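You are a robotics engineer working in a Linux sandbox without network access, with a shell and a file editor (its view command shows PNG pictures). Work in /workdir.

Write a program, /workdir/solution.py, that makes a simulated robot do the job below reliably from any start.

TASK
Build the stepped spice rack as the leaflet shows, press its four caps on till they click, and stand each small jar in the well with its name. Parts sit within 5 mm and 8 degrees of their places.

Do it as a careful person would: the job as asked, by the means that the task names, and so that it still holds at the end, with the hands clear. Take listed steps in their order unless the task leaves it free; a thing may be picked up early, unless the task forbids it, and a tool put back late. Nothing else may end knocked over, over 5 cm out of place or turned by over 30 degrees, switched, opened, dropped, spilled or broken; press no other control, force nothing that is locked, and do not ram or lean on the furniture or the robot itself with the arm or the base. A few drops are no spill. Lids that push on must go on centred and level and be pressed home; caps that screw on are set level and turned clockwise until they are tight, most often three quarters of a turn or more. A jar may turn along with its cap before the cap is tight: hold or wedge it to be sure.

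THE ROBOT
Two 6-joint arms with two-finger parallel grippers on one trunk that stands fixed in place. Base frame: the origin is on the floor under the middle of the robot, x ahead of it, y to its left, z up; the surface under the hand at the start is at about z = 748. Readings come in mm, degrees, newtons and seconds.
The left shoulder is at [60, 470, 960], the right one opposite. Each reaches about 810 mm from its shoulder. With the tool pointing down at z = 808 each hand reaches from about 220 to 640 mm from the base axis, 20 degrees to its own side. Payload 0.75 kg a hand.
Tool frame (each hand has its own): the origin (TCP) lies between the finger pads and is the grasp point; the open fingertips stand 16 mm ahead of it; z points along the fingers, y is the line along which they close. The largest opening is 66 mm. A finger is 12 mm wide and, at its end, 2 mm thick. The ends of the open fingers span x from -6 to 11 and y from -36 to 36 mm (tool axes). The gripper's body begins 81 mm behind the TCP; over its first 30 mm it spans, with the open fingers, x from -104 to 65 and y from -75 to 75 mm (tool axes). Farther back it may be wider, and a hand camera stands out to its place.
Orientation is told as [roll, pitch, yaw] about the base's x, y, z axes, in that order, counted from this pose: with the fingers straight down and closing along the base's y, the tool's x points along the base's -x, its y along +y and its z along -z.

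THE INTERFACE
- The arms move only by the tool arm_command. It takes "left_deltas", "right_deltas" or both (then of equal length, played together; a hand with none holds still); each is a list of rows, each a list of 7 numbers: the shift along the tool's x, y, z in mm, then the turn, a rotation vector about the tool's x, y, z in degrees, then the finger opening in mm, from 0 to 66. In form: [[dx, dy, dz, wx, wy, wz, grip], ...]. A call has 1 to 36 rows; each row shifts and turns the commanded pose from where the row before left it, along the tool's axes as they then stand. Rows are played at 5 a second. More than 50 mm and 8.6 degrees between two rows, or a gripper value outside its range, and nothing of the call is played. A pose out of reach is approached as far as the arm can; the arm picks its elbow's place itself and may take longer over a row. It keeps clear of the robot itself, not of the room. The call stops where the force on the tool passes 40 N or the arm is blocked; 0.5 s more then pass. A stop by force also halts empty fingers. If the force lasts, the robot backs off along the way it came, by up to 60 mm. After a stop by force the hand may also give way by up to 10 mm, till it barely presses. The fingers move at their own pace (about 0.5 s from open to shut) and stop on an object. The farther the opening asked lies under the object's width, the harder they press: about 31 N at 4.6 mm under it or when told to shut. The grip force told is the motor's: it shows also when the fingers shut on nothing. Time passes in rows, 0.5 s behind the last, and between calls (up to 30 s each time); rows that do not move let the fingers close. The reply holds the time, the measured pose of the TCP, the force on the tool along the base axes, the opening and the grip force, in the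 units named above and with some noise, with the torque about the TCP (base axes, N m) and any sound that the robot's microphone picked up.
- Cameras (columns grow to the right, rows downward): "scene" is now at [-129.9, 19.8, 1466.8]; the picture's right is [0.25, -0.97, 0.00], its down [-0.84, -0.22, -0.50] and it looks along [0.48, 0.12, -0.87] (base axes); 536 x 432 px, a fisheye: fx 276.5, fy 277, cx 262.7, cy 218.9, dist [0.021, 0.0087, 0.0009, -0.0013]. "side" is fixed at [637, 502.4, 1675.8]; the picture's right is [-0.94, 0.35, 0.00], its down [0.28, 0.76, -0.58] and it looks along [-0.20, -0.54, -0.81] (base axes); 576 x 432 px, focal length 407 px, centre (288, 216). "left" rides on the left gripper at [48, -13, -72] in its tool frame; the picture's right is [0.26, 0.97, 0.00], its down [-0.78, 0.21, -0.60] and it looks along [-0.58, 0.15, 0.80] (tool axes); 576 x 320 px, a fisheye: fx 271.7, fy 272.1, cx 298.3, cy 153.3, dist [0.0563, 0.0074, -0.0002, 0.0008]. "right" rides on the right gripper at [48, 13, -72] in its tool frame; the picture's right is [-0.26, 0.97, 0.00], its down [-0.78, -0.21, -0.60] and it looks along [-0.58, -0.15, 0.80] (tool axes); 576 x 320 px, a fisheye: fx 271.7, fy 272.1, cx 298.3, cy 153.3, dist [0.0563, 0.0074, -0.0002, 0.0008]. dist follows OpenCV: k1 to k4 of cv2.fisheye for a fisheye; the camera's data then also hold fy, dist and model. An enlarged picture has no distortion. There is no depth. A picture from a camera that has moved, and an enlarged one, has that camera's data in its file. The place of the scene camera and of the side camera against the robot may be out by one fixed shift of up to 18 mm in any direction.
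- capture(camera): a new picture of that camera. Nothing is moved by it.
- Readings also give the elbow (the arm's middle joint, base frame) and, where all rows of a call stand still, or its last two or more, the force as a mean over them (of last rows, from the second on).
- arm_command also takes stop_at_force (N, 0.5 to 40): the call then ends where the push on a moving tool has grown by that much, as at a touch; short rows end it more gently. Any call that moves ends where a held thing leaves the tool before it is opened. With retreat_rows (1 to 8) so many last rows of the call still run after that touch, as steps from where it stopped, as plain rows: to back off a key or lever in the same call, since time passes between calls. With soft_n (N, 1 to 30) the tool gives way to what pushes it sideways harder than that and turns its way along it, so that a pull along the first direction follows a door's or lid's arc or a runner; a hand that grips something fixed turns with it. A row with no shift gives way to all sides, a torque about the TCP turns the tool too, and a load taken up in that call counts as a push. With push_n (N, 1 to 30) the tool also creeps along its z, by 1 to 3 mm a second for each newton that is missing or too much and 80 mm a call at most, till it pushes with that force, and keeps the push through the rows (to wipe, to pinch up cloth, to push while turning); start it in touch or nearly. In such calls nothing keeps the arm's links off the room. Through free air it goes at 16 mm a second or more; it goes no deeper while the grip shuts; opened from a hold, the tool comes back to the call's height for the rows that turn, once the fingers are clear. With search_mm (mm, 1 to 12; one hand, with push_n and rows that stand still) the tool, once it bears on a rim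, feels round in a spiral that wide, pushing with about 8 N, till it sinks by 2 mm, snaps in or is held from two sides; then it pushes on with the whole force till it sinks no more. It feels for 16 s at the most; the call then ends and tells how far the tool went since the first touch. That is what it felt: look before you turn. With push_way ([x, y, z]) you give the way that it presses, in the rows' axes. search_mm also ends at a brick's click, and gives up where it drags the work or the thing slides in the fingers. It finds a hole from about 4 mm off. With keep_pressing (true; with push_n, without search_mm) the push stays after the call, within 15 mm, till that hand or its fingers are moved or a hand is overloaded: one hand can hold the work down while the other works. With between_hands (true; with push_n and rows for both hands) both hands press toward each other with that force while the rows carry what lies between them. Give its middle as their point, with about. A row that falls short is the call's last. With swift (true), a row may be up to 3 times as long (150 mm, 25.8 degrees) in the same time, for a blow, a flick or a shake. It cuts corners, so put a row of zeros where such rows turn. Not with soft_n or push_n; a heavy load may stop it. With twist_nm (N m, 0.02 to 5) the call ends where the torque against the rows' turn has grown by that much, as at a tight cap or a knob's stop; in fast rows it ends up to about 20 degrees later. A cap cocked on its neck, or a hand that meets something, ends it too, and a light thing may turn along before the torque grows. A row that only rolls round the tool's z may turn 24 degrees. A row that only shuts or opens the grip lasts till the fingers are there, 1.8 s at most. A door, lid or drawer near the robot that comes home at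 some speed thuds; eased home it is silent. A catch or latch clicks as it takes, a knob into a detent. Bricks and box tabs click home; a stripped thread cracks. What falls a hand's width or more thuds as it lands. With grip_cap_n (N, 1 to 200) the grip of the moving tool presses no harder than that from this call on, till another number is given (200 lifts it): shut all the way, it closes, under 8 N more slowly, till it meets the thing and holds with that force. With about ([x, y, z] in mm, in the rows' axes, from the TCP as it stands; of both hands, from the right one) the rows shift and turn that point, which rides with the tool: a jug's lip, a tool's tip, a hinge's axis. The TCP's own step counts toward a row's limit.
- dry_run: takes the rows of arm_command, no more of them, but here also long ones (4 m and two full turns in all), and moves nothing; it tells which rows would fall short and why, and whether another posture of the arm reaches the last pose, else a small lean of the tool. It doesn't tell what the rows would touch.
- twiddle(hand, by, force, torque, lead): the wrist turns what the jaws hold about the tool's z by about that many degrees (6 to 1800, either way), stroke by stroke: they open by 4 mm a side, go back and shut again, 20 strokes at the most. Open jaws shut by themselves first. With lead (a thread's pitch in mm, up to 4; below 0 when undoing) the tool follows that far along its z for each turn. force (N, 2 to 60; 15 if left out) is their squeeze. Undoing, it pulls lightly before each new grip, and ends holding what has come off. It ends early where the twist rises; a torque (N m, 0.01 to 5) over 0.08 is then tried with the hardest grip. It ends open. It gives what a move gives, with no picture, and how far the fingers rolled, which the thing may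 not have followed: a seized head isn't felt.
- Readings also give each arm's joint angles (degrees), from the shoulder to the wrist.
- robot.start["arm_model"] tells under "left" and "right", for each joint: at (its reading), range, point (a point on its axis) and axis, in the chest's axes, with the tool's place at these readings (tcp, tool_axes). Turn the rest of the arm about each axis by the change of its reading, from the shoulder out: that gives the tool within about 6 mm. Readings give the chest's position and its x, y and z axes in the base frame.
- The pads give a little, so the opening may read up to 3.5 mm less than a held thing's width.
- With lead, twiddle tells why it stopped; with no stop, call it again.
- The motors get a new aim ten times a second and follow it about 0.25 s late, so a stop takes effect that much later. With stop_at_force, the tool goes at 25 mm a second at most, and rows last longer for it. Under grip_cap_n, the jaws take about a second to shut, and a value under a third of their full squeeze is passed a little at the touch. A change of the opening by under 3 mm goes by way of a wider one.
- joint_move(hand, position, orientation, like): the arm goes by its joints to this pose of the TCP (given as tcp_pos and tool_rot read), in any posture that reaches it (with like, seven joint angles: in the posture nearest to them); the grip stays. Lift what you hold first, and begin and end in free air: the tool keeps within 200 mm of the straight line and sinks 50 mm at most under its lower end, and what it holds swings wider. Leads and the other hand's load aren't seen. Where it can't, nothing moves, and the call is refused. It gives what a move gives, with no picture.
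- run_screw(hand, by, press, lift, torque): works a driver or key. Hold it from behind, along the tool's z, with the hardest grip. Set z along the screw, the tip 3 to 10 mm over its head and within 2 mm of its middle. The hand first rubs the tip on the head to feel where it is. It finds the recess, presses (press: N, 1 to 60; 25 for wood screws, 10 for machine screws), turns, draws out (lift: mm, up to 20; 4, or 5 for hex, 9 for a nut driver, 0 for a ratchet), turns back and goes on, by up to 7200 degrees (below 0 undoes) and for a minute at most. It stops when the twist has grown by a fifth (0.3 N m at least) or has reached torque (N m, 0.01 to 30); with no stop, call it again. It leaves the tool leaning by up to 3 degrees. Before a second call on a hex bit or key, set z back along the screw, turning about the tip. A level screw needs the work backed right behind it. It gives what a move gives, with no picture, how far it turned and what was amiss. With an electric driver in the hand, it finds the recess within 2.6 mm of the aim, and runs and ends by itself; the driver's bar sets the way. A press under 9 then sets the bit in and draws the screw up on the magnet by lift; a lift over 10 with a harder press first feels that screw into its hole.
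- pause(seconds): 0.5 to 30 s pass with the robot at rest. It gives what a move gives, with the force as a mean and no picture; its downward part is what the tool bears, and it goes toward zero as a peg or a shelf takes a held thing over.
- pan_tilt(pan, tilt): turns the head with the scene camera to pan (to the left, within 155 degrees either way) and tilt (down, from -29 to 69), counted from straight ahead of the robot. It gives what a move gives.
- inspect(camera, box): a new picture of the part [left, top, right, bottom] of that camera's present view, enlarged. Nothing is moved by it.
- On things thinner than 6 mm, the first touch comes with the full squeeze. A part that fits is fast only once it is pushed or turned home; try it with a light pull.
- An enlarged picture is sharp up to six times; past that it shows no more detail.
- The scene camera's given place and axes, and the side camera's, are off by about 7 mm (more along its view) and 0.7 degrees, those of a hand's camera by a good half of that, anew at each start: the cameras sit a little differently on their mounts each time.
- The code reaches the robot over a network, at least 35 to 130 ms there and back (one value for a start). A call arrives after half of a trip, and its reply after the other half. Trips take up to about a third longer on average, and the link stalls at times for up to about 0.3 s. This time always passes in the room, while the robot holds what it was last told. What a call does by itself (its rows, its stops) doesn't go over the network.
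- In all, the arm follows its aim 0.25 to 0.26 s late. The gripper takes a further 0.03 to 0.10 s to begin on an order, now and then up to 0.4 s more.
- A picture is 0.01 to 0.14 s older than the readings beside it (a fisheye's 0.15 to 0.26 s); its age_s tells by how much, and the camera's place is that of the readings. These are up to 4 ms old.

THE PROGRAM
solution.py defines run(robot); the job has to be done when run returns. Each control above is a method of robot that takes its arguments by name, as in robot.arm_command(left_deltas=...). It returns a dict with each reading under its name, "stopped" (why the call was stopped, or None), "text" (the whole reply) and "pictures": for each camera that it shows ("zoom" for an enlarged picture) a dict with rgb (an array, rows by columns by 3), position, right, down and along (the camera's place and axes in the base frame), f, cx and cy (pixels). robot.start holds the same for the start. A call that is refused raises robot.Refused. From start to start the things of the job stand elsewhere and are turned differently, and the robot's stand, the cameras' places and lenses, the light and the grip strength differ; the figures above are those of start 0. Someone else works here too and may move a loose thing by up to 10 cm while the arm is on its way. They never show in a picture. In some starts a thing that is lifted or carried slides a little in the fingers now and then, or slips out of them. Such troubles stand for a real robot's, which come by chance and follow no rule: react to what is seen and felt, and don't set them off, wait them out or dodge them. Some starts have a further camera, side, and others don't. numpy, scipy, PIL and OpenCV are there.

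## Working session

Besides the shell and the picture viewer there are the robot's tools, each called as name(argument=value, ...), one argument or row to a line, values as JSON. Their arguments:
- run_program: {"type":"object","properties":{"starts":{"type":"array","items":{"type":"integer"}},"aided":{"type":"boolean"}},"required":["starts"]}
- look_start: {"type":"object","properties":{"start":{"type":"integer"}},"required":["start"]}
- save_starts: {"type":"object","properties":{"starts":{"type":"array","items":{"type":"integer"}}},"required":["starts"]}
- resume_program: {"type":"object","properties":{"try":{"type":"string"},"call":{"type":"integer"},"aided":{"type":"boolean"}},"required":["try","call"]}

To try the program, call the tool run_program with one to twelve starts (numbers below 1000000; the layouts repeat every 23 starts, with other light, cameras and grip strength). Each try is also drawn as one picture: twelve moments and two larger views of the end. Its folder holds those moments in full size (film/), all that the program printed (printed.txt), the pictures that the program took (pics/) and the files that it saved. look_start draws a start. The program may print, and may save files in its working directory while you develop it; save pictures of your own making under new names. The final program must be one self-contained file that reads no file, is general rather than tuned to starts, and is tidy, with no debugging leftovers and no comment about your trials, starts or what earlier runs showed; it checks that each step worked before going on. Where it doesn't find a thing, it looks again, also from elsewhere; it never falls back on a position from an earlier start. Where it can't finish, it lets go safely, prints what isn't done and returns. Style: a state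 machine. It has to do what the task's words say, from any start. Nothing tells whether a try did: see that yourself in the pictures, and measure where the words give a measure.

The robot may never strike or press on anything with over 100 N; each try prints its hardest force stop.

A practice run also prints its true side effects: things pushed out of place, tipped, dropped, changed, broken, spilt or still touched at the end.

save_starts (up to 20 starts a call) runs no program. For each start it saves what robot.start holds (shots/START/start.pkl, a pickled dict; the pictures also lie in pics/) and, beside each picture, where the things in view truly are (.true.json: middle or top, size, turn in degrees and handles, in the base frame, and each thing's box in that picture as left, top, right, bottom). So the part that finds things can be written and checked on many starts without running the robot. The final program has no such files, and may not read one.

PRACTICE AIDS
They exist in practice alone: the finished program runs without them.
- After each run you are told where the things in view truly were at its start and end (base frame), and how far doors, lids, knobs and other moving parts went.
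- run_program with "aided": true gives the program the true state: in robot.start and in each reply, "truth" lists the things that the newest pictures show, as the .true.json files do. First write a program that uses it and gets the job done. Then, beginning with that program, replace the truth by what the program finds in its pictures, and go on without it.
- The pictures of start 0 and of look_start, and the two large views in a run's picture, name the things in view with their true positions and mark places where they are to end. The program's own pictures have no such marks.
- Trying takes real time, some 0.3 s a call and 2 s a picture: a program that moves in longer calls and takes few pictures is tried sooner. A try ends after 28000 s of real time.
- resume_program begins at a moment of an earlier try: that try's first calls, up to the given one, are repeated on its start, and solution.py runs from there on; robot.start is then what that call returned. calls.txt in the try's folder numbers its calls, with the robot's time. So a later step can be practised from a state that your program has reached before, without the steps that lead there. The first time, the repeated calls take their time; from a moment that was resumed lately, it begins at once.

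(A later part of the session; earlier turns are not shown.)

```bash
cd /workdir; grep -v "rival\|own " runs/028_start51/log.txt | cut -c1-220
```

```text
[choose call 271 t 589 cpu 1 real 0]
STEP rail cost 6.2 [('left', 588.0, 50.0)] grasp [-0. 82. 23.] tilt 40
[fetch call 271 t 589 cpu 1 real 0]
   look 70 sup 0.76 432 | rail 0.84 83 w0.71 (0.6 0.4 -2.0 0 -0.8 -0.1) | cam (2.6 -0.3 1.4 0.1 0.1 -0.4)
   look 71 sup 0.71 68 | rail 0.83 38 w0.33 (-0.2 -0.4 0.2 0 0 -0.4) | cam (-0.9 -0.1 -2.5 -0.2 0 0)
  before closing [ 1.81 -0.31  1.88 -0.54  0.06 -0.39]
  width 9.4
[carry call 280 t 607 cpu 3 real 28]
[insert call 281 t 614 cpu 5 real 37]
   look 72 sup 0.88 746 | rail 0.94 76 w0.51 (0 -0.4 -0.7 0 0.1 -0.1) | plinth 0.91 609 w0.89 (-1.0 0.9 0 0 0 0.5) | side 0.90 28 w0.88 (-0.4 0.1 0 0.2 0 0) | side 0.81 26 w0.76 (-0.3 0 0 0 0 0) | cam (0.1 0.1 1.0 0.2 0.
[tap call 283 t 614 cpu 12 real 48]
  tap 0.0 19.7 [[4.0, -0.4, 19.0], [3.2, -0.7, 21.4]]
  tap 0.8 19.6 [[4.2, -0.6, 19.1], [4.9, -1.0, 20.9]]
  tap -0.8 19.7 [[4.6, -1.6, 19.1], [4.6, -1.9, 21.3]]
  tap 1.6 19.1 [[3.4, -1.4, 18.0], [3.7, -1.7, 22.4]]
  tap -1.6 19.2 [[4.2, -0.9, 18.2], [4.6, -1.2, 22.0]]
  tap 0.4 19.3 [[4.2, 1.0, 18.6], [4.2, 0.7, 21.0]]
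  tap -0.4 19.1 [[4.4, -0.6, 18.7], [4.2, -1.0, 20.4]]
  tap 2.4 18.9 [[4.1, 1.9, 17.7], [5.2, 1.7, 22.2]]
  tap -2.4 18.9 [[3.9, -3.9, 18.0], [4.2, -4.2, 21.2]]
[insert call 310 t 650 cpu 12 real 122]
   look 73 sup 0.87 758 | rail 0.94 84 w0.65 (0.7 -0.6 -0.5 0 0 -0.1) | plinth 0.91 618 w0.89 (-0.2 -0.4 0 0 0 -0.1) | side 0.86 24 w0.83 (-0.4 0.3 0 0.2 0 0) | side 0.91 29 w0.87 (0.1 -0.1 0 0.2 0 -0.1) | cam (-1.1 0.6 
[tap call 312 t 650 cpu 17 real 133]
  tap 0.0 20.0 [[4.0, -1.6, 19.5], [4.1, -1.3, 21.8]]
  tap 0.8 20.0 [[4.9, -0.2, 19.2], [6.2, 0.2, 22.5]]
  tap -0.8 19.7 [[4.3, -2.0, 19.2], [5.5, -1.7, 21.4]]
  tap 1.6 19.5 [[2.8, -1.2, 18.8], [3.4, -0.8, 21.6]]
  tap -1.6 12.3 [[2.9, -2.3, 12.4], [3.8, -2.0, 12.0]]
[sink call 326 t 671 cpu 17 real 174]
  sweep -4.5 2.4 [[0.1, -1.3, 2.3], [0.3, -1.0, 2.6]]
  home 2.4 [[0.3, -1.6, 2.2], [0.4, -1.2, 3.0]]
[check call 332 t 688 cpu 17 real 200]
  TRUTH [('spice rack plinth', None, None), ('notched rail', None, None)]
   look 74 sup 0.90 902 | rail 0.96 144 w0.76 (0.5 0.8 -0.8 0.1 -3.7 0.1) | plinth 0.92 665 w0.90 (-0.3 0.4 0 0 0 0.1) | side 0.88 23 w0.87 (0 0.3 0 0.1 0 0) | side 0.86 37 w0.83 (0.1 -0.3 0 0 0 0) | cam (0.6 0.4 0.6 0.1
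  STAYS [[1.2, -0.1, -0.7], [1.4, 0.3, -0.9]]
[choose call 335 t 688 cpu 20 real 208]
DONE 1
STEP rail cost 5.9 [('left', 587.0, 52.0)] grasp [-0. 82. 23.] tilt 40
[fetch call 335 t 688 cpu 20 real 209]
   look 75 sup 0.89 870 | rail 0.84 128 w0.56 (-0.5 0.1 0.5 -0.1 0 -0.2) | cam (-0.4 0 -0.2 0 0 0)
   look 76 sup 0.85 171 | rail 0.76 44 w0.53 (0 -0.1 -0.3 0 0 -0.2) | cam (0.3 -0.1 0.1 0 0.1 0)
  before closing [ 1.98 -0.96  0.54 -0.43  0.2  -0.38]
  width 9.2
[carry call 343 t 701 cpu 22 real 226]
[insert call 344 t 702 cpu 22 real 228]
   look 77 sup 0.89 761 | rail 0.96 88 w0.59 (0.2 -0.4 -0.3 0 0.2 -0.1) | plinth 0.93 609 w0.88 (0.6 0.1 0 0 0 -0.1) | side 0.84 27 w0.80 (-0.1 0.1 0 0 0 0) | side 0.85 29 w0.81 (-0.2 -0.1 0 0.2 0 -0.1) | cam (-0.1 0.2 0
[tap call 346 t 702 cpu 26 real 237]
  tap 0.0 19.9 [[4.6, -1.2, 19.2], [6.2, -0.4, 21.9]]
  tap 0.8 19.9 [[3.6, -0.2, 19.0], [4.6, 0.6, 22.8]]
  tap -0.8 12.6 [[2.7, -0.8, 12.8], [3.2, -0.1, 11.8]]
[sink call 354 t 716 cpu 26 real 257]
  sweep -4.5 2.1 [[-1.3, -0.0, 1.8], [-1.0, 0.8, 3.0]]
  home 2.4 [[1.1, -3.5, 2.1], [0.1, -2.7, 3.4]]
[check call 360 t 732 cpu 27 real 293]
  TRUTH [('spice rack plinth', None, None), ('notched rail', None, None)]
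   look 78 sup 0.89 895 | rail 0.96 153 w0.89 (1.0 -0.4 -0.9 0 -3.2 0) | plinth 0.91 644 w0.89 (0 -0.1 0 0 0 -0.1) | side 0.86 25 w0.79 (0.1 0.4 0 0.1 0 -0.1) | side 0.92 34 w0.92 (0.2 -0.2 0 0 0 -0.1) | cam (0.6 0 -0.5 
  STAYS [[1.3, -0.7, -1.0], [1.1, -0.4, -0.8]]
[choose call 363 t 732 cpu 29 real 303]
DONE 2
STEP rail cost 5.9 [('left', 587.0, 51.0)] grasp [-0. 82. 23.] tilt 40
[fetch call 363 t 732 cpu 29 real 304]
   look 79 sup 0.88 873 | rail 0.89 135 w0.76 (0 0 0 0 0 0) | cam (0 0.2 0.5 0 0 0)
   look 80 sup 0.82 164 | rail 0.74 43 w0.60 (-0.4 -0.1 -0.2 0 0 -0.3) | cam (-0.1 -0.7 -0.6 0 0 0)
  before closing [ 1.69  0.24  1.25 -0.34 -0.   -0.01]
  width 9.2
[carry call 371 t 745 cpu 31 real 330]
[insert call 372 t 747 cpu 31 real 333]
   look 81 sup 0.91 773 | rail 0.95 88 w0.63 (-0.7 -1.5 4.4 0.9 0.2 0.9) | plinth 0.94 619 w0.88 (0.5 0.5 0 0 0 -0.1) | side 0.90 28 w0.88 (-0.2 0.2 0 0.1 0 0) | side 0.88 30 w0.83 (-0.3 -0.1 0 0.1 0 0) | cam (-0.5 0.1 -
[tap call 374 t 747 cpu 34 real 340]
  tap 0.0 22.2 [[4.2, -1.9, 21.2], [5.9, -1.4, 25.3]]
  tap 0.8 22.1 [[4.2, 0.2, 21.1], [5.8, 0.6, 25.2]]
  tap -0.8 21.9 [[4.4, -3.6, 21.0], [4.4, -3.1, 24.6]]
  tap 1.6 21.8 [[3.8, -0.5, 20.9], [4.6, -0.0, 24.5]]
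  tap -1.6 11.9 [[2.8, -1.5, 11.8], [2.2, -1.0, 12.2]]
[sink call 388 t 765 cpu 34 real 370]
  sweep -4.5 9.3 [[-0.2, -4.5, 8.5], [0.4, -4.0, 12.0]]
  sweep 5.5 9.5 [[1.3, -5.0, 8.5], [2.3, -4.5, 12.6]]
  sweep -6.0 1.5 [[-2.2, -2.9, 1.3], [-2.1, -2.5, 2.2]]
  home 1.9 [[-0.6, -3.8, 1.5], [-0.6, -3.4, 3.0]]
[check call 396 t 791 cpu 34 real 411]
  TRUTH [('spice rack plinth', None, None), ('notched rail', None, None)]
   look 82 sup 0.87 895 | rail 0.96 154 w0.89 (1.1 -0.8 -0.5 0 -2.1 0) | plinth 0.88 647 w0.86 (0 -0.5 0 0 0 -0.1) | side 0.86 25 w0.79 (-0.2 0.3 0 0 0 0) | side 0.84 36 w0.77 (-0.3 -0.3 0 -0.2 0 0) | cam (0.3 0.2 0.5 0.
  STAYS [[1.4, -0.8, -0.4], [1.5, -0.6, -0.5]]
[choose call 399 t 791 cpu 38 real 421]
DONE 3
STEP rail cost 5.9 [('left', 588.0, 51.0)] grasp [-0. 82. 23.] tilt 40
[fetch call 399 t 791 cpu 38 real 421]
   look 83 sup 0.87 876 | rail 0.88 140 w0.72 (-0.2 0.1 0.2 -0.2 0 -0.2) | cam (0.4 0.1 0.6 0.1 0 0)
   look 84 sup 0.85 174 | rail 0.82 46 w0.71 (-0.4 0 -0.5 0 0 -0.3) | cam (-0.1 -0.4 -0.2 0.2 0.1 -0.1)
  before closing [ 2.8   0.98  0.74  0.02  0.25 -0.42]
  width 9.2
[carry call 407 t 804 cpu 40 real 439]
[insert call 408 t 806 cpu 40 real 441]
   look 85 sup 0.90 772 | rail 0.92 86 w0.51 (0 -0.5 -0.5 0.2 0.2 -0.2) | plinth 0.94 620 w0.88 (0.4 0.1 0 0 0 -0.1) | side 0.90 28 w0.88 (-0.5 0.2 0 0 0 0) | side 0.91 31 w0.89 (-0.2 -0.1 0 0.1 0 0) | cam (-0.1 0.4 0.3 
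[tap call 410 t 806 cpu 45 real 451]
  tap 0.0 9.8 [[1.2, 0.2, 10.1], [0.2, 0.6, 8.7]]
[sink call 412 t 814 cpu 45 real 459]
  sweep -4.5 -0.1 [[-0.8, 0.7, 0.3], [-0.4, 1.2, -1.1]]
  home -0.2 [[-0.5, -1.6, -0.5], [-0.2, -1.1, 0.8]]
[check call 418 t 830 cpu 45 real 490]
  TRUTH [('spice rack plinth', None, None), ('notched rail', None, None)]
   look 86 sup 0.89 910 | rail 0.90 147 w0.50 (-0.9 0.7 -0.3 -0.1 0 0) | plinth 0.91 665 w0.89 (-1.0 0 0 0 0 0.2) | side 0.86 25 w0.79 (0 0.4 0 0 0 0) | side 0.81 35 w0.70 (-0.1 -0.3 0 -0.1 0 0) | cam (0.3 0 -0.2 0 0 -0.
  STAYS [[-0.0, 0.1, -0.6], [-0.4, 0.5, -0.1]]
[choose call 421 t 830 cpu 49 real 501]
DONE 4
STEP rail cost 5.9 [('left', 587.0, 51.0)] grasp [-0. 82. 23.] tilt 40
[fetch call 421 t 830 cpu 49 real 501]
   look 87 sup 0.88 889 | rail 0.89 144 w0.76 (-0.1 0 0.1 0 0 0) | cam (-0.2 0 -0.1 0 0 0)
   look 88 sup 0.87 201 | rail 0.92 54 w0.85 (-0.1 0 0 0 0 0) | cam (-0.2 -0.1 0.3 0 0 0)
  before closing [ 0.33  0.65  0.03 -0.38  0.26  0.01]
  width 9.5
[carry call 428 t 844 cpu 51 real 527]
[insert call 429 t 845 cpu 52 real 529]
   look 89 sup 0.89 762 | rail 0.95 87 w0.51 (0 0.2 3.7 1.4 -1.0 0.7) | plinth 0.93 606 w0.87 (0.5 0.3 0 0 0 -0.1) | side 0.90 27 w0.90 (-0.2 0.2 0 0 0 0) | side 0.82 28 w0.80 (-0.4 -0.1 0 0.1 0 0) | cam (-0.7 0.1 -1.9 -
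[tap call 431 t 845 cpu 55 real 538]
  tap 0.0 20.8 [[3.9, -3.0, 19.8], [4.6, -2.5, 24.1]]
  tap 0.8 21.0 [[4.7, -0.4, 20.5], [6.0, 0.1, 22.8]]
  tap -0.8 11.4 [[2.8, -0.4, 11.6], [3.7, 0.1, 10.7]]
[sink call 439 t 858 cpu 55 real 562]
  sweep -4.5 11.0 [[0.0, -3.9, 9.7], [0.2, -3.3, 14.7]]
  sweep 5.5 8.3 [[1.8, -4.4, 7.1], [2.6, -3.8, 12.1]]
  sweep -6.0 0.9 [[-1.3, -3.2, 0.9], [-1.2, -2.6, 0.7]]
  home 1.0 [[-1.3, -3.3, 1.0], [-1.7, -2.7, 1.2]]
[check call 447 t 884 cpu 56 real 618]
  TRUTH [('spice rack plinth', None, None), ('notched rail', None, None)]
   look 90 sup 0.88 911 | rail 0.96 154 w0.88 (0.1 -0.6 -0.5 0.1 -2.0 0) | plinth 0.89 662 w0.87 (-0.2 -0.3 0 0 0 -0.1) | side 0.86 25 w0.79 (0 0.3 0 -0.1 0 0) | side 0.77 34 w0.67 (-0.5 -0.4 0 -0.2 0 0.1) | cam (0.7 -0.
  STAYS [[0.2, -0.6, -0.3], [1.0, -0.4, -0.6]]
[choose call 450 t 884 cpu 60 real 628]
DONE 5
```

```bash
cd /workdir; cat dev/allmock.sh; (bash dev/allmock.sh > v/allmock.txt 2>&1 &); cat dev/parts/p35_kit.py dev/parts/p70_planning.py
```

```text
cd /workdir/dev
(for l in 19 14 12 0 2 3 5 7 8 9 10 11; do echo -n "$l: "; python mock.py $l $1 2>&1 | tail -3 | tr '\n' ' '; echo; done > /tmp/a.txt) & (for l in 16 15 21 22 1 4 6 13 17 18 20; do echo -n "$l: "; python mock.py $l $1 2>&1 | tail -3| tr '\n' ' '; echo; done > /tmp/b.txt); wait; cat /tmp/a.txt /tmp/b.txt | sed 's/The rack is built and filled./ok/' | cut -c1-150 | tr '\n' '|'
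# ----------------------------------------------------------------------------------------------
# The kit. Each part's origin is the middle of its underside. In the finished rack x runs from
# the front to the back and y to the left.
# ----------------------------------------------------------------------------------------------

TABLE_TOP, BOARD_TOP = 748.0, 760.0
BOARD_HALF = np.array([169.7, 429.5])
HOLDERS = ((-105.0, 90.0), (-105.0, -90.0))
PLINTH_HEIGHT, GROOVE_DEPTH = 20.0, 12.0
SIDE_Y = 145.0
LOW_PEG, HIGH_PEG = (-42.4, 30.0), (21.0, 78.0)
PEG_HEIGHT = 24.0
SHELF_THICKNESS, WELL_DEPTH, WELL_PITCH = 14.0, 7.0, 51.0
RAIL_SEAT = (63.5, 105.0)
JAR_RADIUS, JAR_HEIGHT = 20.0, 70.0
CAP_RADIUS, CAP_HEIGHT = 9.0, 17.0
WEIGHTS = {"side": 0.7, "shelf": 1.3, "rail": 0.3, "jar": 0.7, "cap": 0.0}


def plinth_shape():
    shape = Shape().box((-88, -162, 0), (88, 162, PLINTH_HEIGHT))
    for y in (SIDE_Y, -SIDE_Y):
        shape.loop([(x, y + across, PLINTH_HEIGHT) for x, across in
                    ((-75.6, -5.5), (75.6, -5.5), (75.6, 5.5), (-75.6, 5.5))])
    return shape


def side_shape():
    low, high = LOW_PEG[1], HIGH_PEG[1]
    shape = Shape().prism([(-75, 0), (75, 0), (75, 125), (69, 125), (69, 115), (58, 115), (58, 125),
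                           (52, 125), (52, high), (-10, high), (-10, low), (-75, low)], -5, 5)
    for front, back, top in ((-75, 75, low), (-10, 75, high), (52, 75, 115), (52, 58, 125),
                             (69, 75, 125)):
        shape.box((front, -5, 0), (back, 5, top), outlined=False)
    for x, z in (LOW_PEG, HIGH_PEG):
        shape.drum(x, 0, 4.0, z, z + PEG_HEIGHT - 0.5).ring(x, 0, z + PEG_HEIGHT - 0.2, 3.5)
        shape.lathe(x, 0, [(4.0, z), (4.0, z + PEG_HEIGHT - 1.0)])
    return shape


def shelf_shape():
    shape = Shape().box((-28, -156, 0), (28, 156, SHELF_THICKNESS))
    for well in range(-2, 3):
        shape.ring(0, well * WELL_PITCH, SHELF_THICKNESS, 21.0)
    for y in (SIDE_Y, -SIDE_Y):
        shape.ring(0, y, SHELF_THICKNESS, 4.5)
    return shape


def rail_shape():
    inner, outer = SIDE_Y - 5.8, SIDE_Y + 5.8
    shape = Shape()
    for near, far, bottom in ((-158, 158, 10), (-inner, inner, 0), (outer, 158, 0),
                              (-158, -outer, 0)):
        shape.box((-5, near, bottom), (5, far, 20), outlined=False)
    half = [(inner, 0), (inner, 10), (outer, 10), (outer, 0), (158, 0), (158, 20)]
    profile = half + [(-y, z) for y, z in reversed(half)]
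    for x in (-5, 5):
        shape.loop([(x, y, z) for y, z in profile])
    shape.lines += [(np.array([-5.0, y, z]), np.array([5.0, y, z])) for y, z in profile]
    return shape


def jar_shape():
    spice, filling, lid, top = 18.3, 46.5, 56.2, 70.6
    shape = Shape().drum(0, 0, spice, 0, top).drum(0, 0, JAR_RADIUS, lid, top - 1.0)
    for z, radius in ((top, 19.0), (top, 17.5), (lid, JAR_RADIUS), (filling, spice), (3.0, spice)):
        shape.ring(0, 0, z, radius)
    shape.lathe(0, 0, [(spice, 3.0), (spice, filling)])
    return shape.lathe(0, 0, [(JAR_RADIUS, lid), (JAR_RADIUS, top - 1.0), (19.0, top)])


def cap_shape():
    shoulder, crown, foot = 12.3, 6.05, 8.8
    shape = Shape().drum(0, 0, CAP_RADIUS, 0, shoulder).drum(0, 0, crown, 0, CAP_HEIGHT)
    shape.ring(0, 0, CAP_HEIGHT, crown).ring(0, 0, 0, foot)
    return shape.lathe(0, 0, [(foot, 0), (CAP_RADIUS, shoulder), (crown, CAP_HEIGHT)])


def board_shape():
    """The work board, from the middle of its top, with the two holders for the sides."""
    shape = Shape().box((*-BOARD_HALF, TABLE_TOP - BOARD_TOP), (*BOARD_HALF, 0))
    for x, y in HOLDERS:
        for near in (-16.0, 5.6):
            shape.box((x + near, y - 30, 0), (x + near + 10.4, y + 30, 13))
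    return shape


def leaflet_shape():
    """The leaflet on its easel, from the middle of its lower edge."""
    half, depth, height = 212.0, 140.0, 275.0
    shape = Shape().line((0, -half, 3), (0, half, 3))
    for y in (half, -half):
        shape.line((0, y, 3), (depth / 3, y, height / 3 + 2))
    for step in np.arange(8) / 8:
        shape.box((depth * step + 2, -half, 0), (depth + 20, half, height * step + 3), False)
    return shape


SHAPES = {"plinth": plinth_shape(), "side": side_shape(), "shelf": shelf_shape(),
          "rail": rail_shape(), "jar": jar_shape(), "cap": cap_shape(), "board": board_shape(),
          "leaflet": leaflet_shape()}


class Part(Body):
    """A thing of the job. Once it is mounted, seated is its pose in the plinth's frame."""

    def __init__(self, kind, frame, name="", shape=None):
        super().__init__(shape or SHAPES[kind], frame, name or kind)
        self.kind = kind
        self.seated = None

    @property
    def mounted(self):
        return self.seated is not None

    @property
    def loose(self):
        return self.kind in WEIGHTS and not self.mounted

    @property
    def round(self):
        return self.kind in ("jar", "cap")

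    @property
    def middle(self):
        return place(self.frame, self.shape.middle)

    @property
    def upright(self):
        return lean_of(self.frame) < 30.0

    def overlaps(self, other):
        """Whether the two reach well into each other."""
        low, high = self.shape.bounds()
        points = np.vstack([box_points(low + 4.0, high - 4.0, 5.0), self.shape.middle])
        points = place(inverse(other.frame) @ self.frame, points[self.shape.distance(points) < -3.0])
        return other.kind != "board" and bool((other.shape.distance(points) < -1.0).any())

    def doubt(self, shift, turn, frame=None):
        """The spread of the pose, about a frame or else in world axes about the part's middle."""
        frame = pose(self.middle) if frame is None else frame
        scatter = own_spread(frame, shift, turn)
        if self.round:
            scatter[3:] -= np.outer(self.frame[:3, 2], self.frame[:3, 2]) @ scatter[3:]
        return [self], np.where(np.abs(scatter) > 1e-6, scatter, 0.0), frame[:3, 3]

    def lookalikes(self, fallen=False):
        """Poses that look much like the present one: a rail moved lengthwise, a cap turned over."""
        if self.kind == "rail":
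            return [self.frame @ pose((0, way, 0)) for way in (-8.0, -4.0, 4.0, 8.0)]
        return [self.frame @ pose(CAP_HEIGHT * UP, FINGERS_DOWN)] * (self.kind == "cap" and fallen)

    def resting_doubt(self):
        """The doubt about a loose part that has not been seen from nearby."""
        if self.round:
            return self.doubt((3.0, 3.0, 0.7), (0.0, 0.0, 5.0))
        shift = {"rail": (2.5, 6.0, 0.7), "shelf": (3.0, 3.0, 1.5), "side": (3.0, 3.0, 0.7)}
        turn = {"rail": (0.5, 0.0, 1.5), "shelf": (0.5, 3.0, 1.5), "side": (2.0, 0.5, 1.5)}
        return self.doubt(shift[self.kind], turn[self.kind], self.frame)


# ----------------------------------------------------------------------------------------------
# Planning: where there is room, how a part can be held, and by which transfers it gets home
# ----------------------------------------------------------------------------------------------

JOINT_LOW = np.array([-120.0, -70.0, 15.0, -160.0, 8.0, -168.0])
JOINT_HIGH = np.array([150.0, 67.0, 160.0, 160.0, 120.0, 168.0])
HOVER = {"side": 35.0, "shelf": 35.0, "rail": 35.0, "jar": 35.0, "cap": 30.0}
BERTH = 5.0
HAND_POINTS = np.vstack([box_points(low, high, 22.0) for low, high in HAND_BOXES])


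def strain(q):
    """How awkward a posture is: 0 is easy, 3 is barely usable, infinite is out of reach."""
    spare = np.minimum(q - JOINT_LOW, JOINT_HIGH - q)
    cost = (np.maximum(1.0 - spare / (25.0, 20.0, 30.0, 30.0, 22.0, 20.0), 0.0) ** 2).sum(axis=-1)
    return np.where((spare > 0.0).all(axis=-1), 6.0 * cost, np.inf)


def body_points(shape, pitch=8.0):
    """Points on the solids of a shape."""
    points = [box_points(low, high, pitch) for low, high in shape.boxes]
    return np.vstack(points + shape.corners())


def surroundings(shape, frame, margin):
    """The room around a shape at a pose, as a thing to keep clear of."""
    low, high = shape.bounds()
    return Part("room", frame, shape=Shape().box(low - margin, high + margin))


class Terrain:
    """The height of whatever stands on the bench, for keeping the hand clear of it."""

    STEP, LOW, HIGH = 2.0, np.array([60.0, -800.0]), np.array([1100.0, 800.0])

    def __init__(self, parts, floor=TABLE_TOP, berth=0.0):
        """Loose parts count as wider by the berth."""
        self.height = np.full(self.cells(self.HIGH), floor, np.float32)
        around = berth * np.array([about_z(angle)[:, 0] for angle in range(0, 360, 45)])[:, None]
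        solids = [np.vstack(place(part.frame, corners) + around * part.loose)
                  for part in parts for corners in part.shape.corners()]
        for corners in sorted(solids, key=lambda points: points[:, 2].max()):
            outline = cv2.convexHull(self.cells(corners)[:, ::-1].astype(np.int32))
            cv2.fillConvexPoly(self.height, outline, max(float(corners[:, 2].max()), floor))
        self.widened = {}

    def cells(self, points):
        return np.rint((points[..., :2] - self.LOW) / self.STEP).astype(int)

    def level(self, points, margin):
        """The greatest height within a margin around each point."""
        if margin not in self.widened:
            size = 2 * round(margin / self.STEP) + 1
            brush = cv2.getStructuringElement(cv2.MORPH_ELLIPSE, (size, size))
            self.widened[margin] = cv2.dilate(self.height, brush)
        cells = np.clip(self.cells(points), 0, np.array(self.height.shape) - 1)
        return self.widened[margin][cells[..., 0], cells[..., 1]]

    def gap(self, frames, points, margin):
        """For each frame, the least height of its points over the things within a margin."""
        world = points @ frames[:, :3, :3].transpose(0, 2, 1) + frames[:, None, :3, 3]
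        return (world[..., 2] - self.level(world, margin)).min(axis=1)

    def finger_gap(self, tools, opening, margin):
        depths = (0, 5, 10, 16, 23, 31, 40, 50, 62, 76, 92)
        return self.gap(tools, finger_points(opening, depths, 4).reshape(-1, 3), margin)

    def opening(self, tool, width):
        """The widest of a few openings around a width at which the fingers touch nothing."""
        for spare, margin in ((16.0, 6.0), (12.0, 4.0), (9.0, 2.0), (7.0, 0.0)):
            if self.finger_gap(tool[None], min(width + spare, FULL_OPENING), margin)[0] > -0.5:
                return min(width + spare, FULL_OPENING)
        return width + 5.0

    def arm_gap(self, arm, q, tools, margin):
        """As gap, for the gripper's body and the forearm."""
        wrists = tools[:, :3, 3] - WRIST_TO_TCP * tools[:, :3, 2]
        forearm = np.linspace(wrists, arm.linkage.elbow(q), 7)
        below = forearm[..., 2] - LINK_RADIUS - self.level(forearm, LINK_RADIUS)
        return np.minimum(self.gap(tools, HAND_POINTS, margin), below.min(axis=0))


class Grasp:
    """The tool's pose in a part's frame, the width between the fingers, and how poor a hold it is."""

    def __init__(self, tool, width, cost):
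        self.tool, self.width, self.cost = tool, width, cost

    @classmethod
    def at(cls, point, axes, depth, width, cost):
        """The grasp whose fingertips reach a depth beyond a point."""
        return cls(pose(point, axes) @ pose(depth * UP - FINGERTIP), width, cost)


def grasps_for(kind):
    """All ways to hold a part; the fingers always close across its own vertical."""
    found = []
    for tilt in range(-30, 61, 10):
        lean, dip = (tilt / 45.0) ** 2 + (tilt < 0) * 0.8, 5.7 * abs(math.sin(math.radians(tilt)))
        if kind == "side":
            found += [Grasp.at((x, 0, z), tool_axes(heading, tilt), 0.0, 10.0, lean + cost)
                      for heading in (0, 180)
                      for x, z, cost in ((15, 42, 0.0), (38, 50, 0.6), (-2, 56, 0.6), (63, 70, 2.0))]
        elif kind == "shelf":
            found += [Grasp.at((0, y, 1.5 + dip), tool_axes(heading, tilt), 0.0, 56.0,
                               lean + (y / 75.0) ** 2 + (y / 62.0) ** 6)
                      for heading in (-90, 90) for y in range(-80, 81, 20)]
        elif kind == "rail":
            found += [Grasp.at((0, end * y, 4.0 + dip), tool_axes(heading, tilt), 0.0, 10.0,
                               lean + ((y - 70.0) / 20.0) ** 2)
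                      for heading in (-90, 90) for end in (-1, 1) for y in (60, 75, 90, 100)]
        elif kind == "jar":
            found.append(Grasp.at((0, 0, 62), tool_axes(0, tilt), 6.0, 2 * JAR_RADIUS, lean))
        else:
            found.append(Grasp.at((0, 0, 10.5), tool_axes(0, tilt), 5.0, 2 * CAP_RADIUS, lean))
    for tilt in (*range(-150, -29, 15), *range(30, 151, 15)):
        if kind == "jar":
            found.append(Grasp.at((0, 0, 42), tool_axes(0, tilt), 8.0, 2 * JAR_RADIUS, 1.5))
        elif kind == "cap":
            found.append(Grasp.at((0, 0, 8.5), tool_axes(0, tilt), 3.0, 2 * CAP_RADIUS, 2.0))
    return [grasp for grasp in found
            if SHAPES[kind].distance(place(grasp.tool, HAND_POINTS)).min() > 9.0]


GRASPS = {kind: grasps_for(kind) for kind in HOVER}
TOUCHES = [Grasp(pose(axes=tool_axes(0, tilt)) @ pose(-FINGERTIP - (np.clip(tilt / 3, -5, 5), 0, 0)),
                 0.0, (tilt / 30.0) ** 2) for tilt in range(-30, 51, 10)]
SYMMETRIES = {kind: np.array([flat_pose(0, 0, 0, turn) for turn in range(0, 360, step)])
              for kind, step in (("side", 360), ("shelf", 360), ("rail", 180), ("jar", 10),
                                 ("cap", 15))}


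class Transfer:
    """One arm takes a part at one pose and puts it down at another."""

    def __init__(self, arm, grasp, start, end, final, cost):
        self.arm, self.grasp, self.start, self.end = arm, grasp, start, end
        self.final, self.cost = final, cost


class Planner:
    """Finds the cheapest chain of transfers for one part, by way of free places on the bench."""

    TRANSFER, CARE, HOPE, LONGEST = 5.0, 2.0, 0.6, 4

    def __init__(self, arms, part, others, grasps=None, berth=0.0):
        self.arms, self.part, self.others = arms, part, others
        self.board = next(other for other in others if other.kind == "board")
        self.terrain = Terrain(others, berth=berth)
        self.grasps = grasps or GRASPS[part.kind]

    def rate(self, arm, frame):
        """The cost of holding the part at this pose: a row for each symmetry, a column a grasp."""
        kind = self.part.kind
        tools = (frame @ SYMMETRIES[kind])[:, None] @ np.array([g.tool for g in self.grasps])
        cost = np.full(tools.shape[:2], np.inf)
        usable = (tools[..., 2, 2] < -0.42) & (np.abs(tools[..., 2, 1]) < 0.3)
        tools = tools[usable]
        q = arm.calibration.rough_joints(tools)
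        raised = arm.calibration.rough_joints(pose(HOVER[kind] * UP) @ tools)
        costs = strain(q) + 0.25 * strain(raised) + 4.0 * tools[:, 2, 1] ** 2
        usable[usable] = reached = np.isfinite(costs)
        tools, q, costs = tools[reached], q[reached], costs[reached]
        if len(tools):
            opening, terrain = self.grasps[0].width + 4.0, self.terrain
            costs[terrain.finger_gap(tools, opening, 0.0) < -0.5] = np.inf
            costs[terrain.arm_gap(arm, q, tools, 8.0) < 4.0] = np.inf
            for margin in (2.0, 4.0, 8.0):
                costs += 3.0 / margin * (terrain.finger_gap(tools, opening, margin) < -0.5)
            cost[usable] = costs + 1.0 * (terrain.arm_gap(arm, q, tools, 18.0) < 10.0)
        return cost

    def easiest(self, frames):
        """The easiest way to have a hand on the part at one of these poses, or None."""
        best = None
        own = np.array([grasp.cost for grasp in self.grasps])
        for (rank, frame), arm in itertools.product(enumerate(frames), self.arms):
            if best and best.cost < 0.02 * rank:
                break
            costs = self.rate(arm, frame) + own + 0.02 * rank
            spin, grasp = np.unravel_index(costs.argmin(), costs.shape)
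            if costs.min() < (best.cost if best else np.inf):
                spun = frame @ SYMMETRIES[self.part.kind][spin]
                best = Transfer(arm, self.grasps[grasp], spun, spun, False, costs.min())
        return best

    def free_places(self, reserved=()):
        """Poses in which the part would rest on the board or the table with room around it."""
        kind = self.part.kind
        rests = [flat_pose(0, 0, 0, yaw) for yaw in ([0] if self.part.round else range(0, 360, 30))]
        pitch = 25.0 if self.part.round else 40.0
        if self.part.round and not self.part.upright:
            low, high = self.part.shape.bounds()
            lying = pose((-high[2] / 2, 0, high[0]), rotation((0, 90, 0)))
            rests += [flat_pose(0, 0, 0, yaw) @ lying for yaw in range(0, 360, 45)]
            pitch = 55.0
        ticks = [np.arange(low + 25.0, high - 25.0, pitch) for low, high in zip(TABLE_LOW, TABLE_HIGH)]
        spots = place(self.board.frame, [(x, y, 0.0) for x, y in itertools.product(*ticks)])
        spots[:, 2] = level_under(self.board, spots)
        frames = np.array([shifted(rest, spot) for spot in spots for rest in rests])
        points = body_points(self.part.shape, 12.0)
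        world = points @ frames[:, :3, :3].transpose(0, 2, 1) + frames[:, None, :3, 3]
        floor = world[..., 2].min(axis=1, keepdims=True)
        local = place(inverse(self.board.frame), world)[..., :2]
        free = ((local > TABLE_LOW + 10.0) & (local < TABLE_HIGH - 10.0)).all(axis=(1, 2))
        free &= (Terrain([*self.others, *reserved]).level(world, 8.0) < floor + 2.5).all(axis=1)
        borne = level_under(self.board, world) > floor - 2.5
        free &= borne.mean(axis=1) > (0.99 if kind != "shelf" else 0.8)
        return list(frames[free])

    def put_down(self, known):
        """A transfer to a known or a near place, which ends before the fingers touch down."""
        grasp = self.grasps[0]
        tips = place(grasp.tool, finger_points(grasp.width, (0.0, 16.0), 4).reshape(-1, 3))
        places = known + sorted(self.free_places(),
                                key=lambda frame: length(frame[:3, 3] - self.part.position))
        lowest = [place(frame, tips)[:, 2].min() - level_under(self.board, frame[:3, 3])
                  for frame in places]
        return self.easiest([shifted(frame, max(1.0 - height, 0.0) * UP)
                             for frame, height in zip(places, lowest)])

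    def route(self, goal=None, reserved=()):
        """Transfers to the goal, or without one to any free place; None if there are none."""
        places = [self.part.frame] + ([goal] if goal is not None else [])
        rated = {}
        if goal is not None:
            direct = self.cheapest(places, rated, True)
            if direct and direct[0].cost < 2 * self.TRANSFER + 3.0:
                return direct
        places += self.free_places(reserved)
        return self.cheapest(places, rated, goal is not None) if len(places) > 1 else None

    def cheapest(self, places, rated, to_goal):
        """Shortest paths over hoped-for costs, which are worked out as paths come to use them."""
        own = np.array([grasp.cost for grasp in self.grasps])
        spots = np.array([place(frame, self.part.shape.middle) for frame in places])
        costs = np.empty((len(self.arms), len(places), len(own)))
        for hand, arm in enumerate(self.arms):
            away = np.linalg.norm(spots - arm.linkage.shoulder, axis=1)
            hope = self.HOPE + np.maximum(away - 560.0, 0.0) / 60.0 + np.where(away > 900, np.inf, 0)
            costs[hand] = hope[:, None]
        ends = [1] if to_goal else range(1, len(places))
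        detour = np.linalg.norm(spots[:, None] - spots[:1 + to_goal], axis=2).sum(axis=1) / 400.0
        detour[:1 + to_goal] = 0.0
        wanted = [(hand, spot) for hand in range(len(self.arms)) for spot in (0, ends[0])]
        while True:
            for hand, spot in wanted:
                if (hand, spot) not in rated:
                    care = self.CARE if to_goal and spot == 1 else 1.0
                    rated[hand, spot] = care * self.rate(self.arms[hand], places[spot])
                costs[hand, spot] = rated[hand, spot].min(axis=0)
            best = np.r_[0.0, np.full(len(places) - 1, np.inf)]
            legs, finishes = [], []
            for _ in range(self.LONGEST):
                taken = best[:, None] + costs
                holding = taken.min(axis=1) + own + self.TRANSFER
                put = (holding[:, None] + costs).transpose(1, 0, 2).reshape(len(places), -1)
                legs.append((taken.argmin(axis=1), put.argmin(axis=1)))
                best = put.min(axis=1) + detour
                finishes.append(best[ends])
            count, end = np.unravel_index(np.argmin(finishes), np.shape(finishes))
            total, spot, steps = finishes[count][end], ends[end], []
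            if not np.isfinite(total):
                return None
            for sources, choices in legs[count::-1]:
                hand, grasp = divmod(choices[spot], len(own))
                steps.insert(0, (hand, grasp, sources[hand, grasp], spot))
                spot = sources[hand, grasp]
            wanted = [(hand, spot) for hand, _, *spots in steps for spot in spots
                      if (hand, spot) not in rated or costs[hand, spot, 0] != rated[hand, spot][:, 0].min()]
            if not wanted:
                break
        symmetries = SYMMETRIES[self.part.kind]
        return [Transfer(self.arms[hand], self.grasps[grasp],
                         *(places[spot] @ symmetries[rated[hand, spot][:, grasp].argmin()]
                           for spot in (start, end)), to_goal and end == 1, total)
                for hand, grasp, start, end in steps]
```

```bash
cd /workdir; cat dev/parts/p75_world.py dev/parts/p45_gripper.py
```

```text
# ----------------------------------------------------------------------------------------------
# What is known of the bench, kept up to date by looking
# ----------------------------------------------------------------------------------------------

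class Head:
    """The scene camera, which stays turned to the bench."""

    def __init__(self, robot):
        self.robot = robot
        robot.call("pan_tilt", pan=0.0, tilt=48.0)
        self.wide = View(robot.call("capture", camera="scene")["pictures"]["scene"])
        self.correction = np.eye(4)

    def enlarged(self, centre, half):
        """An enlarged picture of a square that lies within the camera's view."""
        size = np.array([self.wide.width, self.wide.height])
        half = int(np.clip(half, size[0] / 12.0, size[1] / 2.0))
        centre = np.clip(np.round(centre).astype(int), half, size - half)
        box = [*(centre - half).tolist(), *(centre + half).tolist()]
        view = View(self.robot.call("inspect", camera="scene", box=box)["pictures"]["zoom"])
        view.frame = self.correction @ view.told
        return view

    def zoom(self, part, margin=0.0):
        """An enlarged picture of a part and this much around it."""
        radius = 0.62 * length(np.subtract(*part.shape.bounds())) + margin
        half = radius * self.wide.focal[0] / length(part.middle - self.wide.position)
        return self.enlarged(self.wide.project(part.middle), half)

    def tiles(self, columns=5, rows=2):
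        """Enlarged pictures that together cover the bench."""
        pixels = self.wide.project(box_points((*BENCH_LOW + 30.0, TABLE_TOP),
                                              (*BENCH_HIGH - 20.0, TABLE_TOP + 80.0), 150.0))
        low, high = pixels.min(axis=0), pixels.max(axis=0)
        half = 0.55 * max((high - low) / (columns, rows))
        return [self.enlarged((u, v), half) for v in np.linspace(low[1] + half, high[1] - half, rows)
                for u in np.linspace(low[0] + half, high[0] - half, columns)]

    def correct(self, view):
        self.correction = view.frame @ inverse(view.told)
        self.wide.frame = self.correction @ self.wide.told


class World:
    """The arms, the cameras and the parts whose places are known."""

    PICTURE_DELAY = 0.5

    def __init__(self, robot):
        self.robot = Listener(robot)
        self.arms = [Arm(self.robot, hand) for hand in HANDS]
        self.head = None
        self.parts = []
        stand = Shape().box((-300, -650, 0), (185, 650, 835))
        for arm in self.arms:
            stand.drum(*arm.linkage.shoulder[:2], 110.0, 835, 1020)
        self.stand = Part("robot", np.eye(4), shape=stand)

    def one(self, kind):
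        return next(part for part in self.parts if part.kind == kind)

    def rack(self):
        """The plinth, then all that is mounted on it."""
        return sorted((part for part in self.parts if part.mounted),
                      key=lambda part: part.kind != "plinth")

    def loose(self):
        held = [arm.held for arm in self.arms]
        return [part for part in self.parts if part.loose and part not in held]

    def neighbours(self, part, point):
        return [other for other in self.loose() if other is not part
                and other.shape.distance(place(inverse(other.frame), [point]))[0] < 70.0]

    def obstacles(self, *left_out):
        return [part for part in self.parts if part not in left_out] + [self.stand]

    def missing(self, kind):
        """The names of the parts of a kind whose places are not known."""
        names = list(STOCK[kind])
        for part in self.parts:
            if part.kind == kind:
                names.remove(part.name)
        return names

    # Pictures

    def screened(self, views):
        screens = [screen for arm in self.arms for screen in arm.screens()]
        for view in views:
            view.screens = screens
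        return views

    def hand_view(self, arm):
        """A picture of the hand camera at its calibrated pose."""
        time.sleep(self.PICTURE_DELAY)
        calibration = arm.calibration
        reply = self.robot.call("capture", camera=arm.hand)
        view = View(reply["pictures"][arm.hand])
        arm.q = arm.linkage.solve(view.told @ inverse(calibration.mount))
        view.frame = calibration.camera(arm.tool)
        unsure = math.sqrt(calibration.covariance.diagonal()[calibration.MOUNT][:3].max())
        view.screens = [(Body(gripper_shape(arm.width, HAND_BOXES[:1]), arm.tool), 0.4 + unsure)]
        if arm.held:
            arm.held.frame = arm.load
        return view

    def look(self, arm, doubts=(), head=None, rivals=()):
        """Measures the hand camera's pose together with those of some parts.

        Each doubt is a group of parts, the spread of its pose and the centre of its turns; head is
        a part that the head camera is to show too; rivals are other poses that the first doubted
        part may be in. Returns the fit, or None if the pictures do not bear the scene out.
        """
        view = self.hand_view(arm)
        zooms = self.screened([self.head.zoom(head)]) if head else []
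        prior = arm.calibration.doubt(arm.q)
        unsure = np.trace(prior[:3, :3]) > 25.0
        riding = [view, view.screens[0][0]] + ([arm.held] if arm.held else [])
        near = [part for part in self.parts if part.kind != "leaflet"
                and (length(part.middle - view.position) < 520.0 or part.kind == "board")]
        near += [part for group, *_ in doubts for part in group if part not in near]
        before = {thing: thing.frame for thing in riding + zooms + near}

        def fitted(frames):
            restore(frames)
            unknowns = [Unknown(*doubt) for doubt in doubts]
            unknowns.append(Unknown(riding, np.linalg.cholesky(prior)))
            unknowns += [Unknown(zoom, spread(0.5)) for zoom in zooms]
            return Fit([view] + zooms, near, unknowns).run(*((4000, 8) if unsure else (800, 1)))

        fit = fitted(before)
        if rivals:
            unknown, part = fit.unknowns[0], doubts[0][0][0]
            if not part.round or fit.merit(unknown) < 1.1:
                frame = fit.better_pose(unknown, rivals)
                fit = fit if frame is None else fitted({**before, part: frame})
        fit.doubted = [unknown.members for unknown in fit.unknowns[:len(doubts)]
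                       if not fit.bears_out(unknown)]
        share, count = fit.support()
        self.shown(fit)  # DEV
        if share < (0.65 if unsure else 0.5) or count < (12 if doubts else 25):
            restore(before)
            return None
        for unknown in fit.unknowns:
            if unknown.members in fit.doubted:
                fit.drop(unknown)
        covariance = fit.unknowns[len(doubts)].covariance
        arm.calibration.learn(arm.q, view.frame, np.linalg.inv(covariance) - np.linalg.inv(prior))
        if arm.held and [arm.held] not in fit.doubted:
            arm.grasp = inverse(arm.held.frame) @ arm.tool
        return fit

    def follow_rack(self, views):
        """Finds the rack anew in pictures of the head camera; tells whether it had been moved."""
        rack, was = self.rack(), self.one("plinth").frame
        others = [part for part in self.parts if not part.mounted]
        rests = [flat_pose(0, 0, BOARD_TOP, yaw_of(was) + turn) for turn in range(-40, 41, 2)]
        plan = Plan(views, was[:2, 3] - 380.0, was[:2, 3] + 380.0)
        found = []
        for frame in [was, *plan.search(SHAPES["plinth"], rests, was[:2, 3] - 120.0,
                                        was[:2, 3] + 120.0, 4, pieces=80)]:
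            restore({part: frame @ part.seated for part in rack})
            fit = Fit(views, rack, [Unknown(rack, spread((2.5, 2.5, 0), (0, 0, 0.8)))], others)
            found.append((fit.run(400).support()[0] + 0.08 * (frame is was), rack[0].frame))
        share, frame = max(found, key=lambda entry: entry[0])
        log("  rack", [(round(s, 2), twist_between(was, f)[[0, 1, 5]].round(1).tolist()) for s, f in found[:3]])
        frame = frame if share > 0.45 else was
        restore({part: frame @ part.seated for part in rack})
        return np.abs(twist_between(was, frame) * (1, 1, 1, 3, 3, 3)).max() > 3.5

    def refresh(self, views, parts):
        """Corrects parts by calibrated views; forgets and returns those that have gone."""
        gone = []
        for part in parts:
            unknown = Unknown(*part.doubt((2.5, 2.5, 0.0), (0.0, 0.0, 1.5)))
            fit = Fit(views, [part], [unknown], self.parts).run(200)
            log("     near %s %.2f of %d" % (part.name, fit.support()[0], len(fit.matched)), unknown.twist[[0, 1, 5]])
            if not fit.bears_out(unknown):
                fit.drop(unknown)
                if len(fit.matched) > 20 and fit.support()[0] < 0.25:
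                    gone.append(part)
        self.parts = [part for part in self.parts if part not in gone]
        return gone

    def shown(self, fit):  # DEV
        pass  # DEV

    # Moving about

    def clearance(self, arm, terrain, path, margin, opening):
        """The least height of the hand and its load over the things near a path of postures."""
        tools = np.array([arm.calibration.tool(q) for q in path])
        gaps = [terrain.finger_gap(tools, opening, margin), terrain.arm_gap(arm, path, tools, margin)]
        if arm.held:
            points = place(inverse(arm.grasp), body_points(arm.held.shape, 14.0))
            gaps.append(terrain.gap(tools, points, margin))
        return np.min(gaps)

    def transit(self, arm, goal, opening=None):
        """Takes one hand to a posture, with the other out of its way."""
        self.park(arm)
        self.move(arm, goal, opening)

    def move(self, arm, goal, opening=None):
        """Goes up as far as needed, across with a new opening, and down."""
        terrain = Terrain(self.obstacles(arm.held), floor=BOARD_TOP + JAR_HEIGHT - 10.0)
        rises = (15.0, 35.0, 55.0, 80.0, 115.0, 155.0, 200.0, 260.0)
        ups, downs = (list(itertools.takewhile(
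            lambda q: np.isfinite(q).all(),
            [end] + [arm.lifted(arm.calibration.tool(end), rise) for rise in rises]))
            for end in (arm.q, goal))
        best = (0.0, None, None)
        for up, down in sorted(itertools.product(range(len(ups)), range(len(downs))), key=sum):
            steps = math.ceil(np.abs(downs[down] - ups[up]).max() / 3.0) + 2
            room = self.clearance(arm, terrain, np.linspace(ups[up], downs[down], steps), 22.0,
                                  max(arm.width, opening or 0.0))
            if room > best[0]:
                best = room, ups[1:up + 1], downs[down::-1]
            if room > 18.0:
                break
        room, climb, descent = best
        if room < 18: log("   transit room %.0f" % room)  # DEV
        if descent is None:
            raise Bumped("no free way")
        if opening is not None and abs(opening - arm.opening) > 0.5:
            if climb:
                arm.travel(climb)
            climb, arm.opening = [], opening
        arm.travel(climb + descent)

    def park(self, *busy):
        for arm in self.arms:
            if arm not in busy and not arm.parked:
                self.move(arm, arm.parking)

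    def touch(self, points, part):
        """The easiest way to set shut fingertips on one of these points of a part, or None."""
        frames = [pose(point) for point in points]
        planner = Planner(self.arms, Part("cap", frames[0]), self.obstacles(part), TOUCHES)
        return planner.easiest(frames)

    def visit(self, arm, spot, number, facing):
        """Takes the hand camera to one of its viewpoints, if it can to one along a direction."""
        options = self.viewpoints(arm, spot, 190.0) or self.viewpoints(arm, spot)
        sights = [arm.calibration.camera(arm.calibration.tool(q))[:3, 2] for q in options]
        square = np.abs(np.reshape(sights, (-1, 3)) @ facing)
        options = [q for q, share in zip(options, square) if share >= 0.75 * square.max()]
        if options:
            self.transit(arm, options[round(0.382 * number * len(options)) % len(options)],
                         FULL_OPENING)
        return bool(options)

    def viewpoints(self, arm, spot, distance=260.0):
        """Easy postures, clear of everything, from which the hand camera looks at a spot."""
        mount = arm.calibration.mount
        tools = np.array([pose(spot, axes) @ pose(-mount[:3, 3] - distance * mount[:3, 2])
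                          for axes in (tool_axes(heading, tilt) for heading in range(-180, 180, 30)
                                       for tilt in (-30, -10, 10, 30))])
        q = arm.calibration.rough_joints(tools)
        easy = strain(q) < 1.5
        q, tools, terrain = q[easy], tools[easy], Terrain(self.obstacles(arm.held))
        if not len(q):
            return []
        room = np.minimum(terrain.finger_gap(tools, FULL_OPENING, 40.0),
                          terrain.arm_gap(arm, q, tools, 40.0))
        return list(q[(room > 30.0) & (tools[:, 2, 3] > BOARD_TOP + 130.0)])

    # Finding things

    def survey(self):
        """Parks the arms and finds the board and all that the head camera can see on it."""
        for arm in self.arms:
            arm.swing(arm.parking)
        self.head = Head(self.robot)
        views = self.screened(self.head.tiles())
        board = find_board(views)
        if board is None:
            return None
        self.head.correct(views[0])
        self.parts = [board]
        self.discover(views)
        return views

    def discover(self, views, witnesses=(), low=BENCH_LOW, high=BENCH_HIGH):
        """Searches pictures from one place for the parts that are missing."""
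        kinds = [kind for kind in STOCK if self.missing(kind)]
        if kinds:
            finder = Finder(views, self.parts, witnesses, low, high)
            for kind in kinds:
                self.parts += finder.find(kind, self.missing(kind))

    def review(self, views, witnesses=()):
        """Tests the loose parts against pictures, and forgets those that are not borne out."""
        loose = self.loose()
        self.parts = [part for part in self.parts if part not in loose]
        finder = Finder(views, self.parts, witnesses)
        for kind in HOVER:
            candidates = [twin for part in loose if part.kind == kind
                          for twin in finder.levels(kind, part.frame)]
            self.parts += finder.choose(candidates, self.missing(kind))

    def sift(self, views, witnesses):
        """Searches the ground under each hand view for the parts that are missing."""
        for view in views:
            ahead = view.frame[:3, 2]
            centre = view.position + ahead * (BOARD_TOP - view.position[2]) / ahead[2]
            self.discover([view], witnesses, centre[:2] - 200.0, centre[:2] + 200.0)

    def find_front(self, views):
        """Turns the plinth's frame so that its FRONT label faces -x; tells if that is sure."""
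        plinth = self.one("plinth")
        turned = plinth.frame @ flat_pose(0, 0, 0, 180)
        votes = [way * (contrast - 0.38) for view in views
                 for way, frame in ((1, plinth.frame), (-1, turned))
                 if (contrast := label_contrast(view, frame, self.parts)) is not None]
        log("front", np.round(votes, 2))
        if sum(votes) < 0.0:
            plinth.frame = turned
        if abs(sum(votes)) > 0.1:
            plinth.seated = np.eye(4)
        return plinth.mounted

    def calibrate(self, arm, spots):
        """Looks at each spot from the posture that teaches most about the arm."""
        views = []
        for spot in spots:
            options = self.viewpoints(arm, spot)
            if options:
                self.transit(arm, max(options, key=lambda q: np.linalg.slogdet(
                    arm.calibration.doubt(q))[1] - 0.006 * np.abs(q - arm.q).max()), FULL_OPENING)
                fit = self.look(arm)
                if fit:
                    views.append(fit.views[0])
        return views


def restore(frames):
    for thing, frame in frames.items():
        thing.frame = frame
# ----------------------------------------------------------------------------------------------
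# The gripper's form, in tool axes
# ----------------------------------------------------------------------------------------------

FULL_OPENING = 66.0
FINGERTIP = np.array([4.5, 0.0, 16.5])
LINK_RADIUS = 45.0
FINGER_SECTIONS = np.array([  # depth behind the tip, x from, x to, y from, y to
    (0.0, -1.0, 10.5, 0.0, 2.0), (16.0, -6.5, 13.0, 0.0, 8.2), (45.0, -17.0, 18.0, 0.0, 20.0),
    (64.0, -25.0, 30.0, 0.0, 27.0), (92.0, -25.0, 30.0, 0.0, 27.0)])
HAND_BOXES = (((-36, -75, -112), (30, 75, -77)), ((28, -32, -100), (66, 32, -67)),
              ((-114, -25, -140), (-60, 25, -86)), ((-62, -25, -130), (-30, 25, -90)),
              ((-40, -40, -240), (40, 40, -112)))


def finger_points(opening, depths, across=2):
    """Points around both fingers at these depths behind the tips: (finger, depth, point, xyz)."""
    depths = np.asarray(depths, float)
    x0, x1, y0, y1 = (np.interp(depths, FINGER_SECTIONS[:, 0], column)
                      for column in FINGER_SECTIONS.T[1:])
    points = np.array([[np.c_[x, side * (opening / 2 + y), FINGERTIP[2] - depths]
                        for x in np.linspace(x0, x1, across) for y in (y0, y1)]
                       for side in (1, -1)])
    return points.transpose(0, 2, 1, 3)


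def box_points(low, high, pitch):
    """Points about pitch apart on the faces of a box."""
    ticks = [np.linspace(a, b, math.ceil((b - a) / pitch) + 1) for a, b in zip(low, high)]
    grid = np.stack(np.meshgrid(*ticks), axis=-1).reshape(-1, 3)
    return grid[((grid == low) | (grid == high)).any(axis=1)]


def gripper_shape(opening, boxes):
    shape = Shape()
    for finger in finger_points(opening, FINGER_SECTIONS[:, 0]):
        for near, far in zip(finger, finger[1:]):
            shape.hull(np.vstack([near, far]))
    for low, high in boxes:
        shape.box(low, high, outlined=False)
    return shape
```

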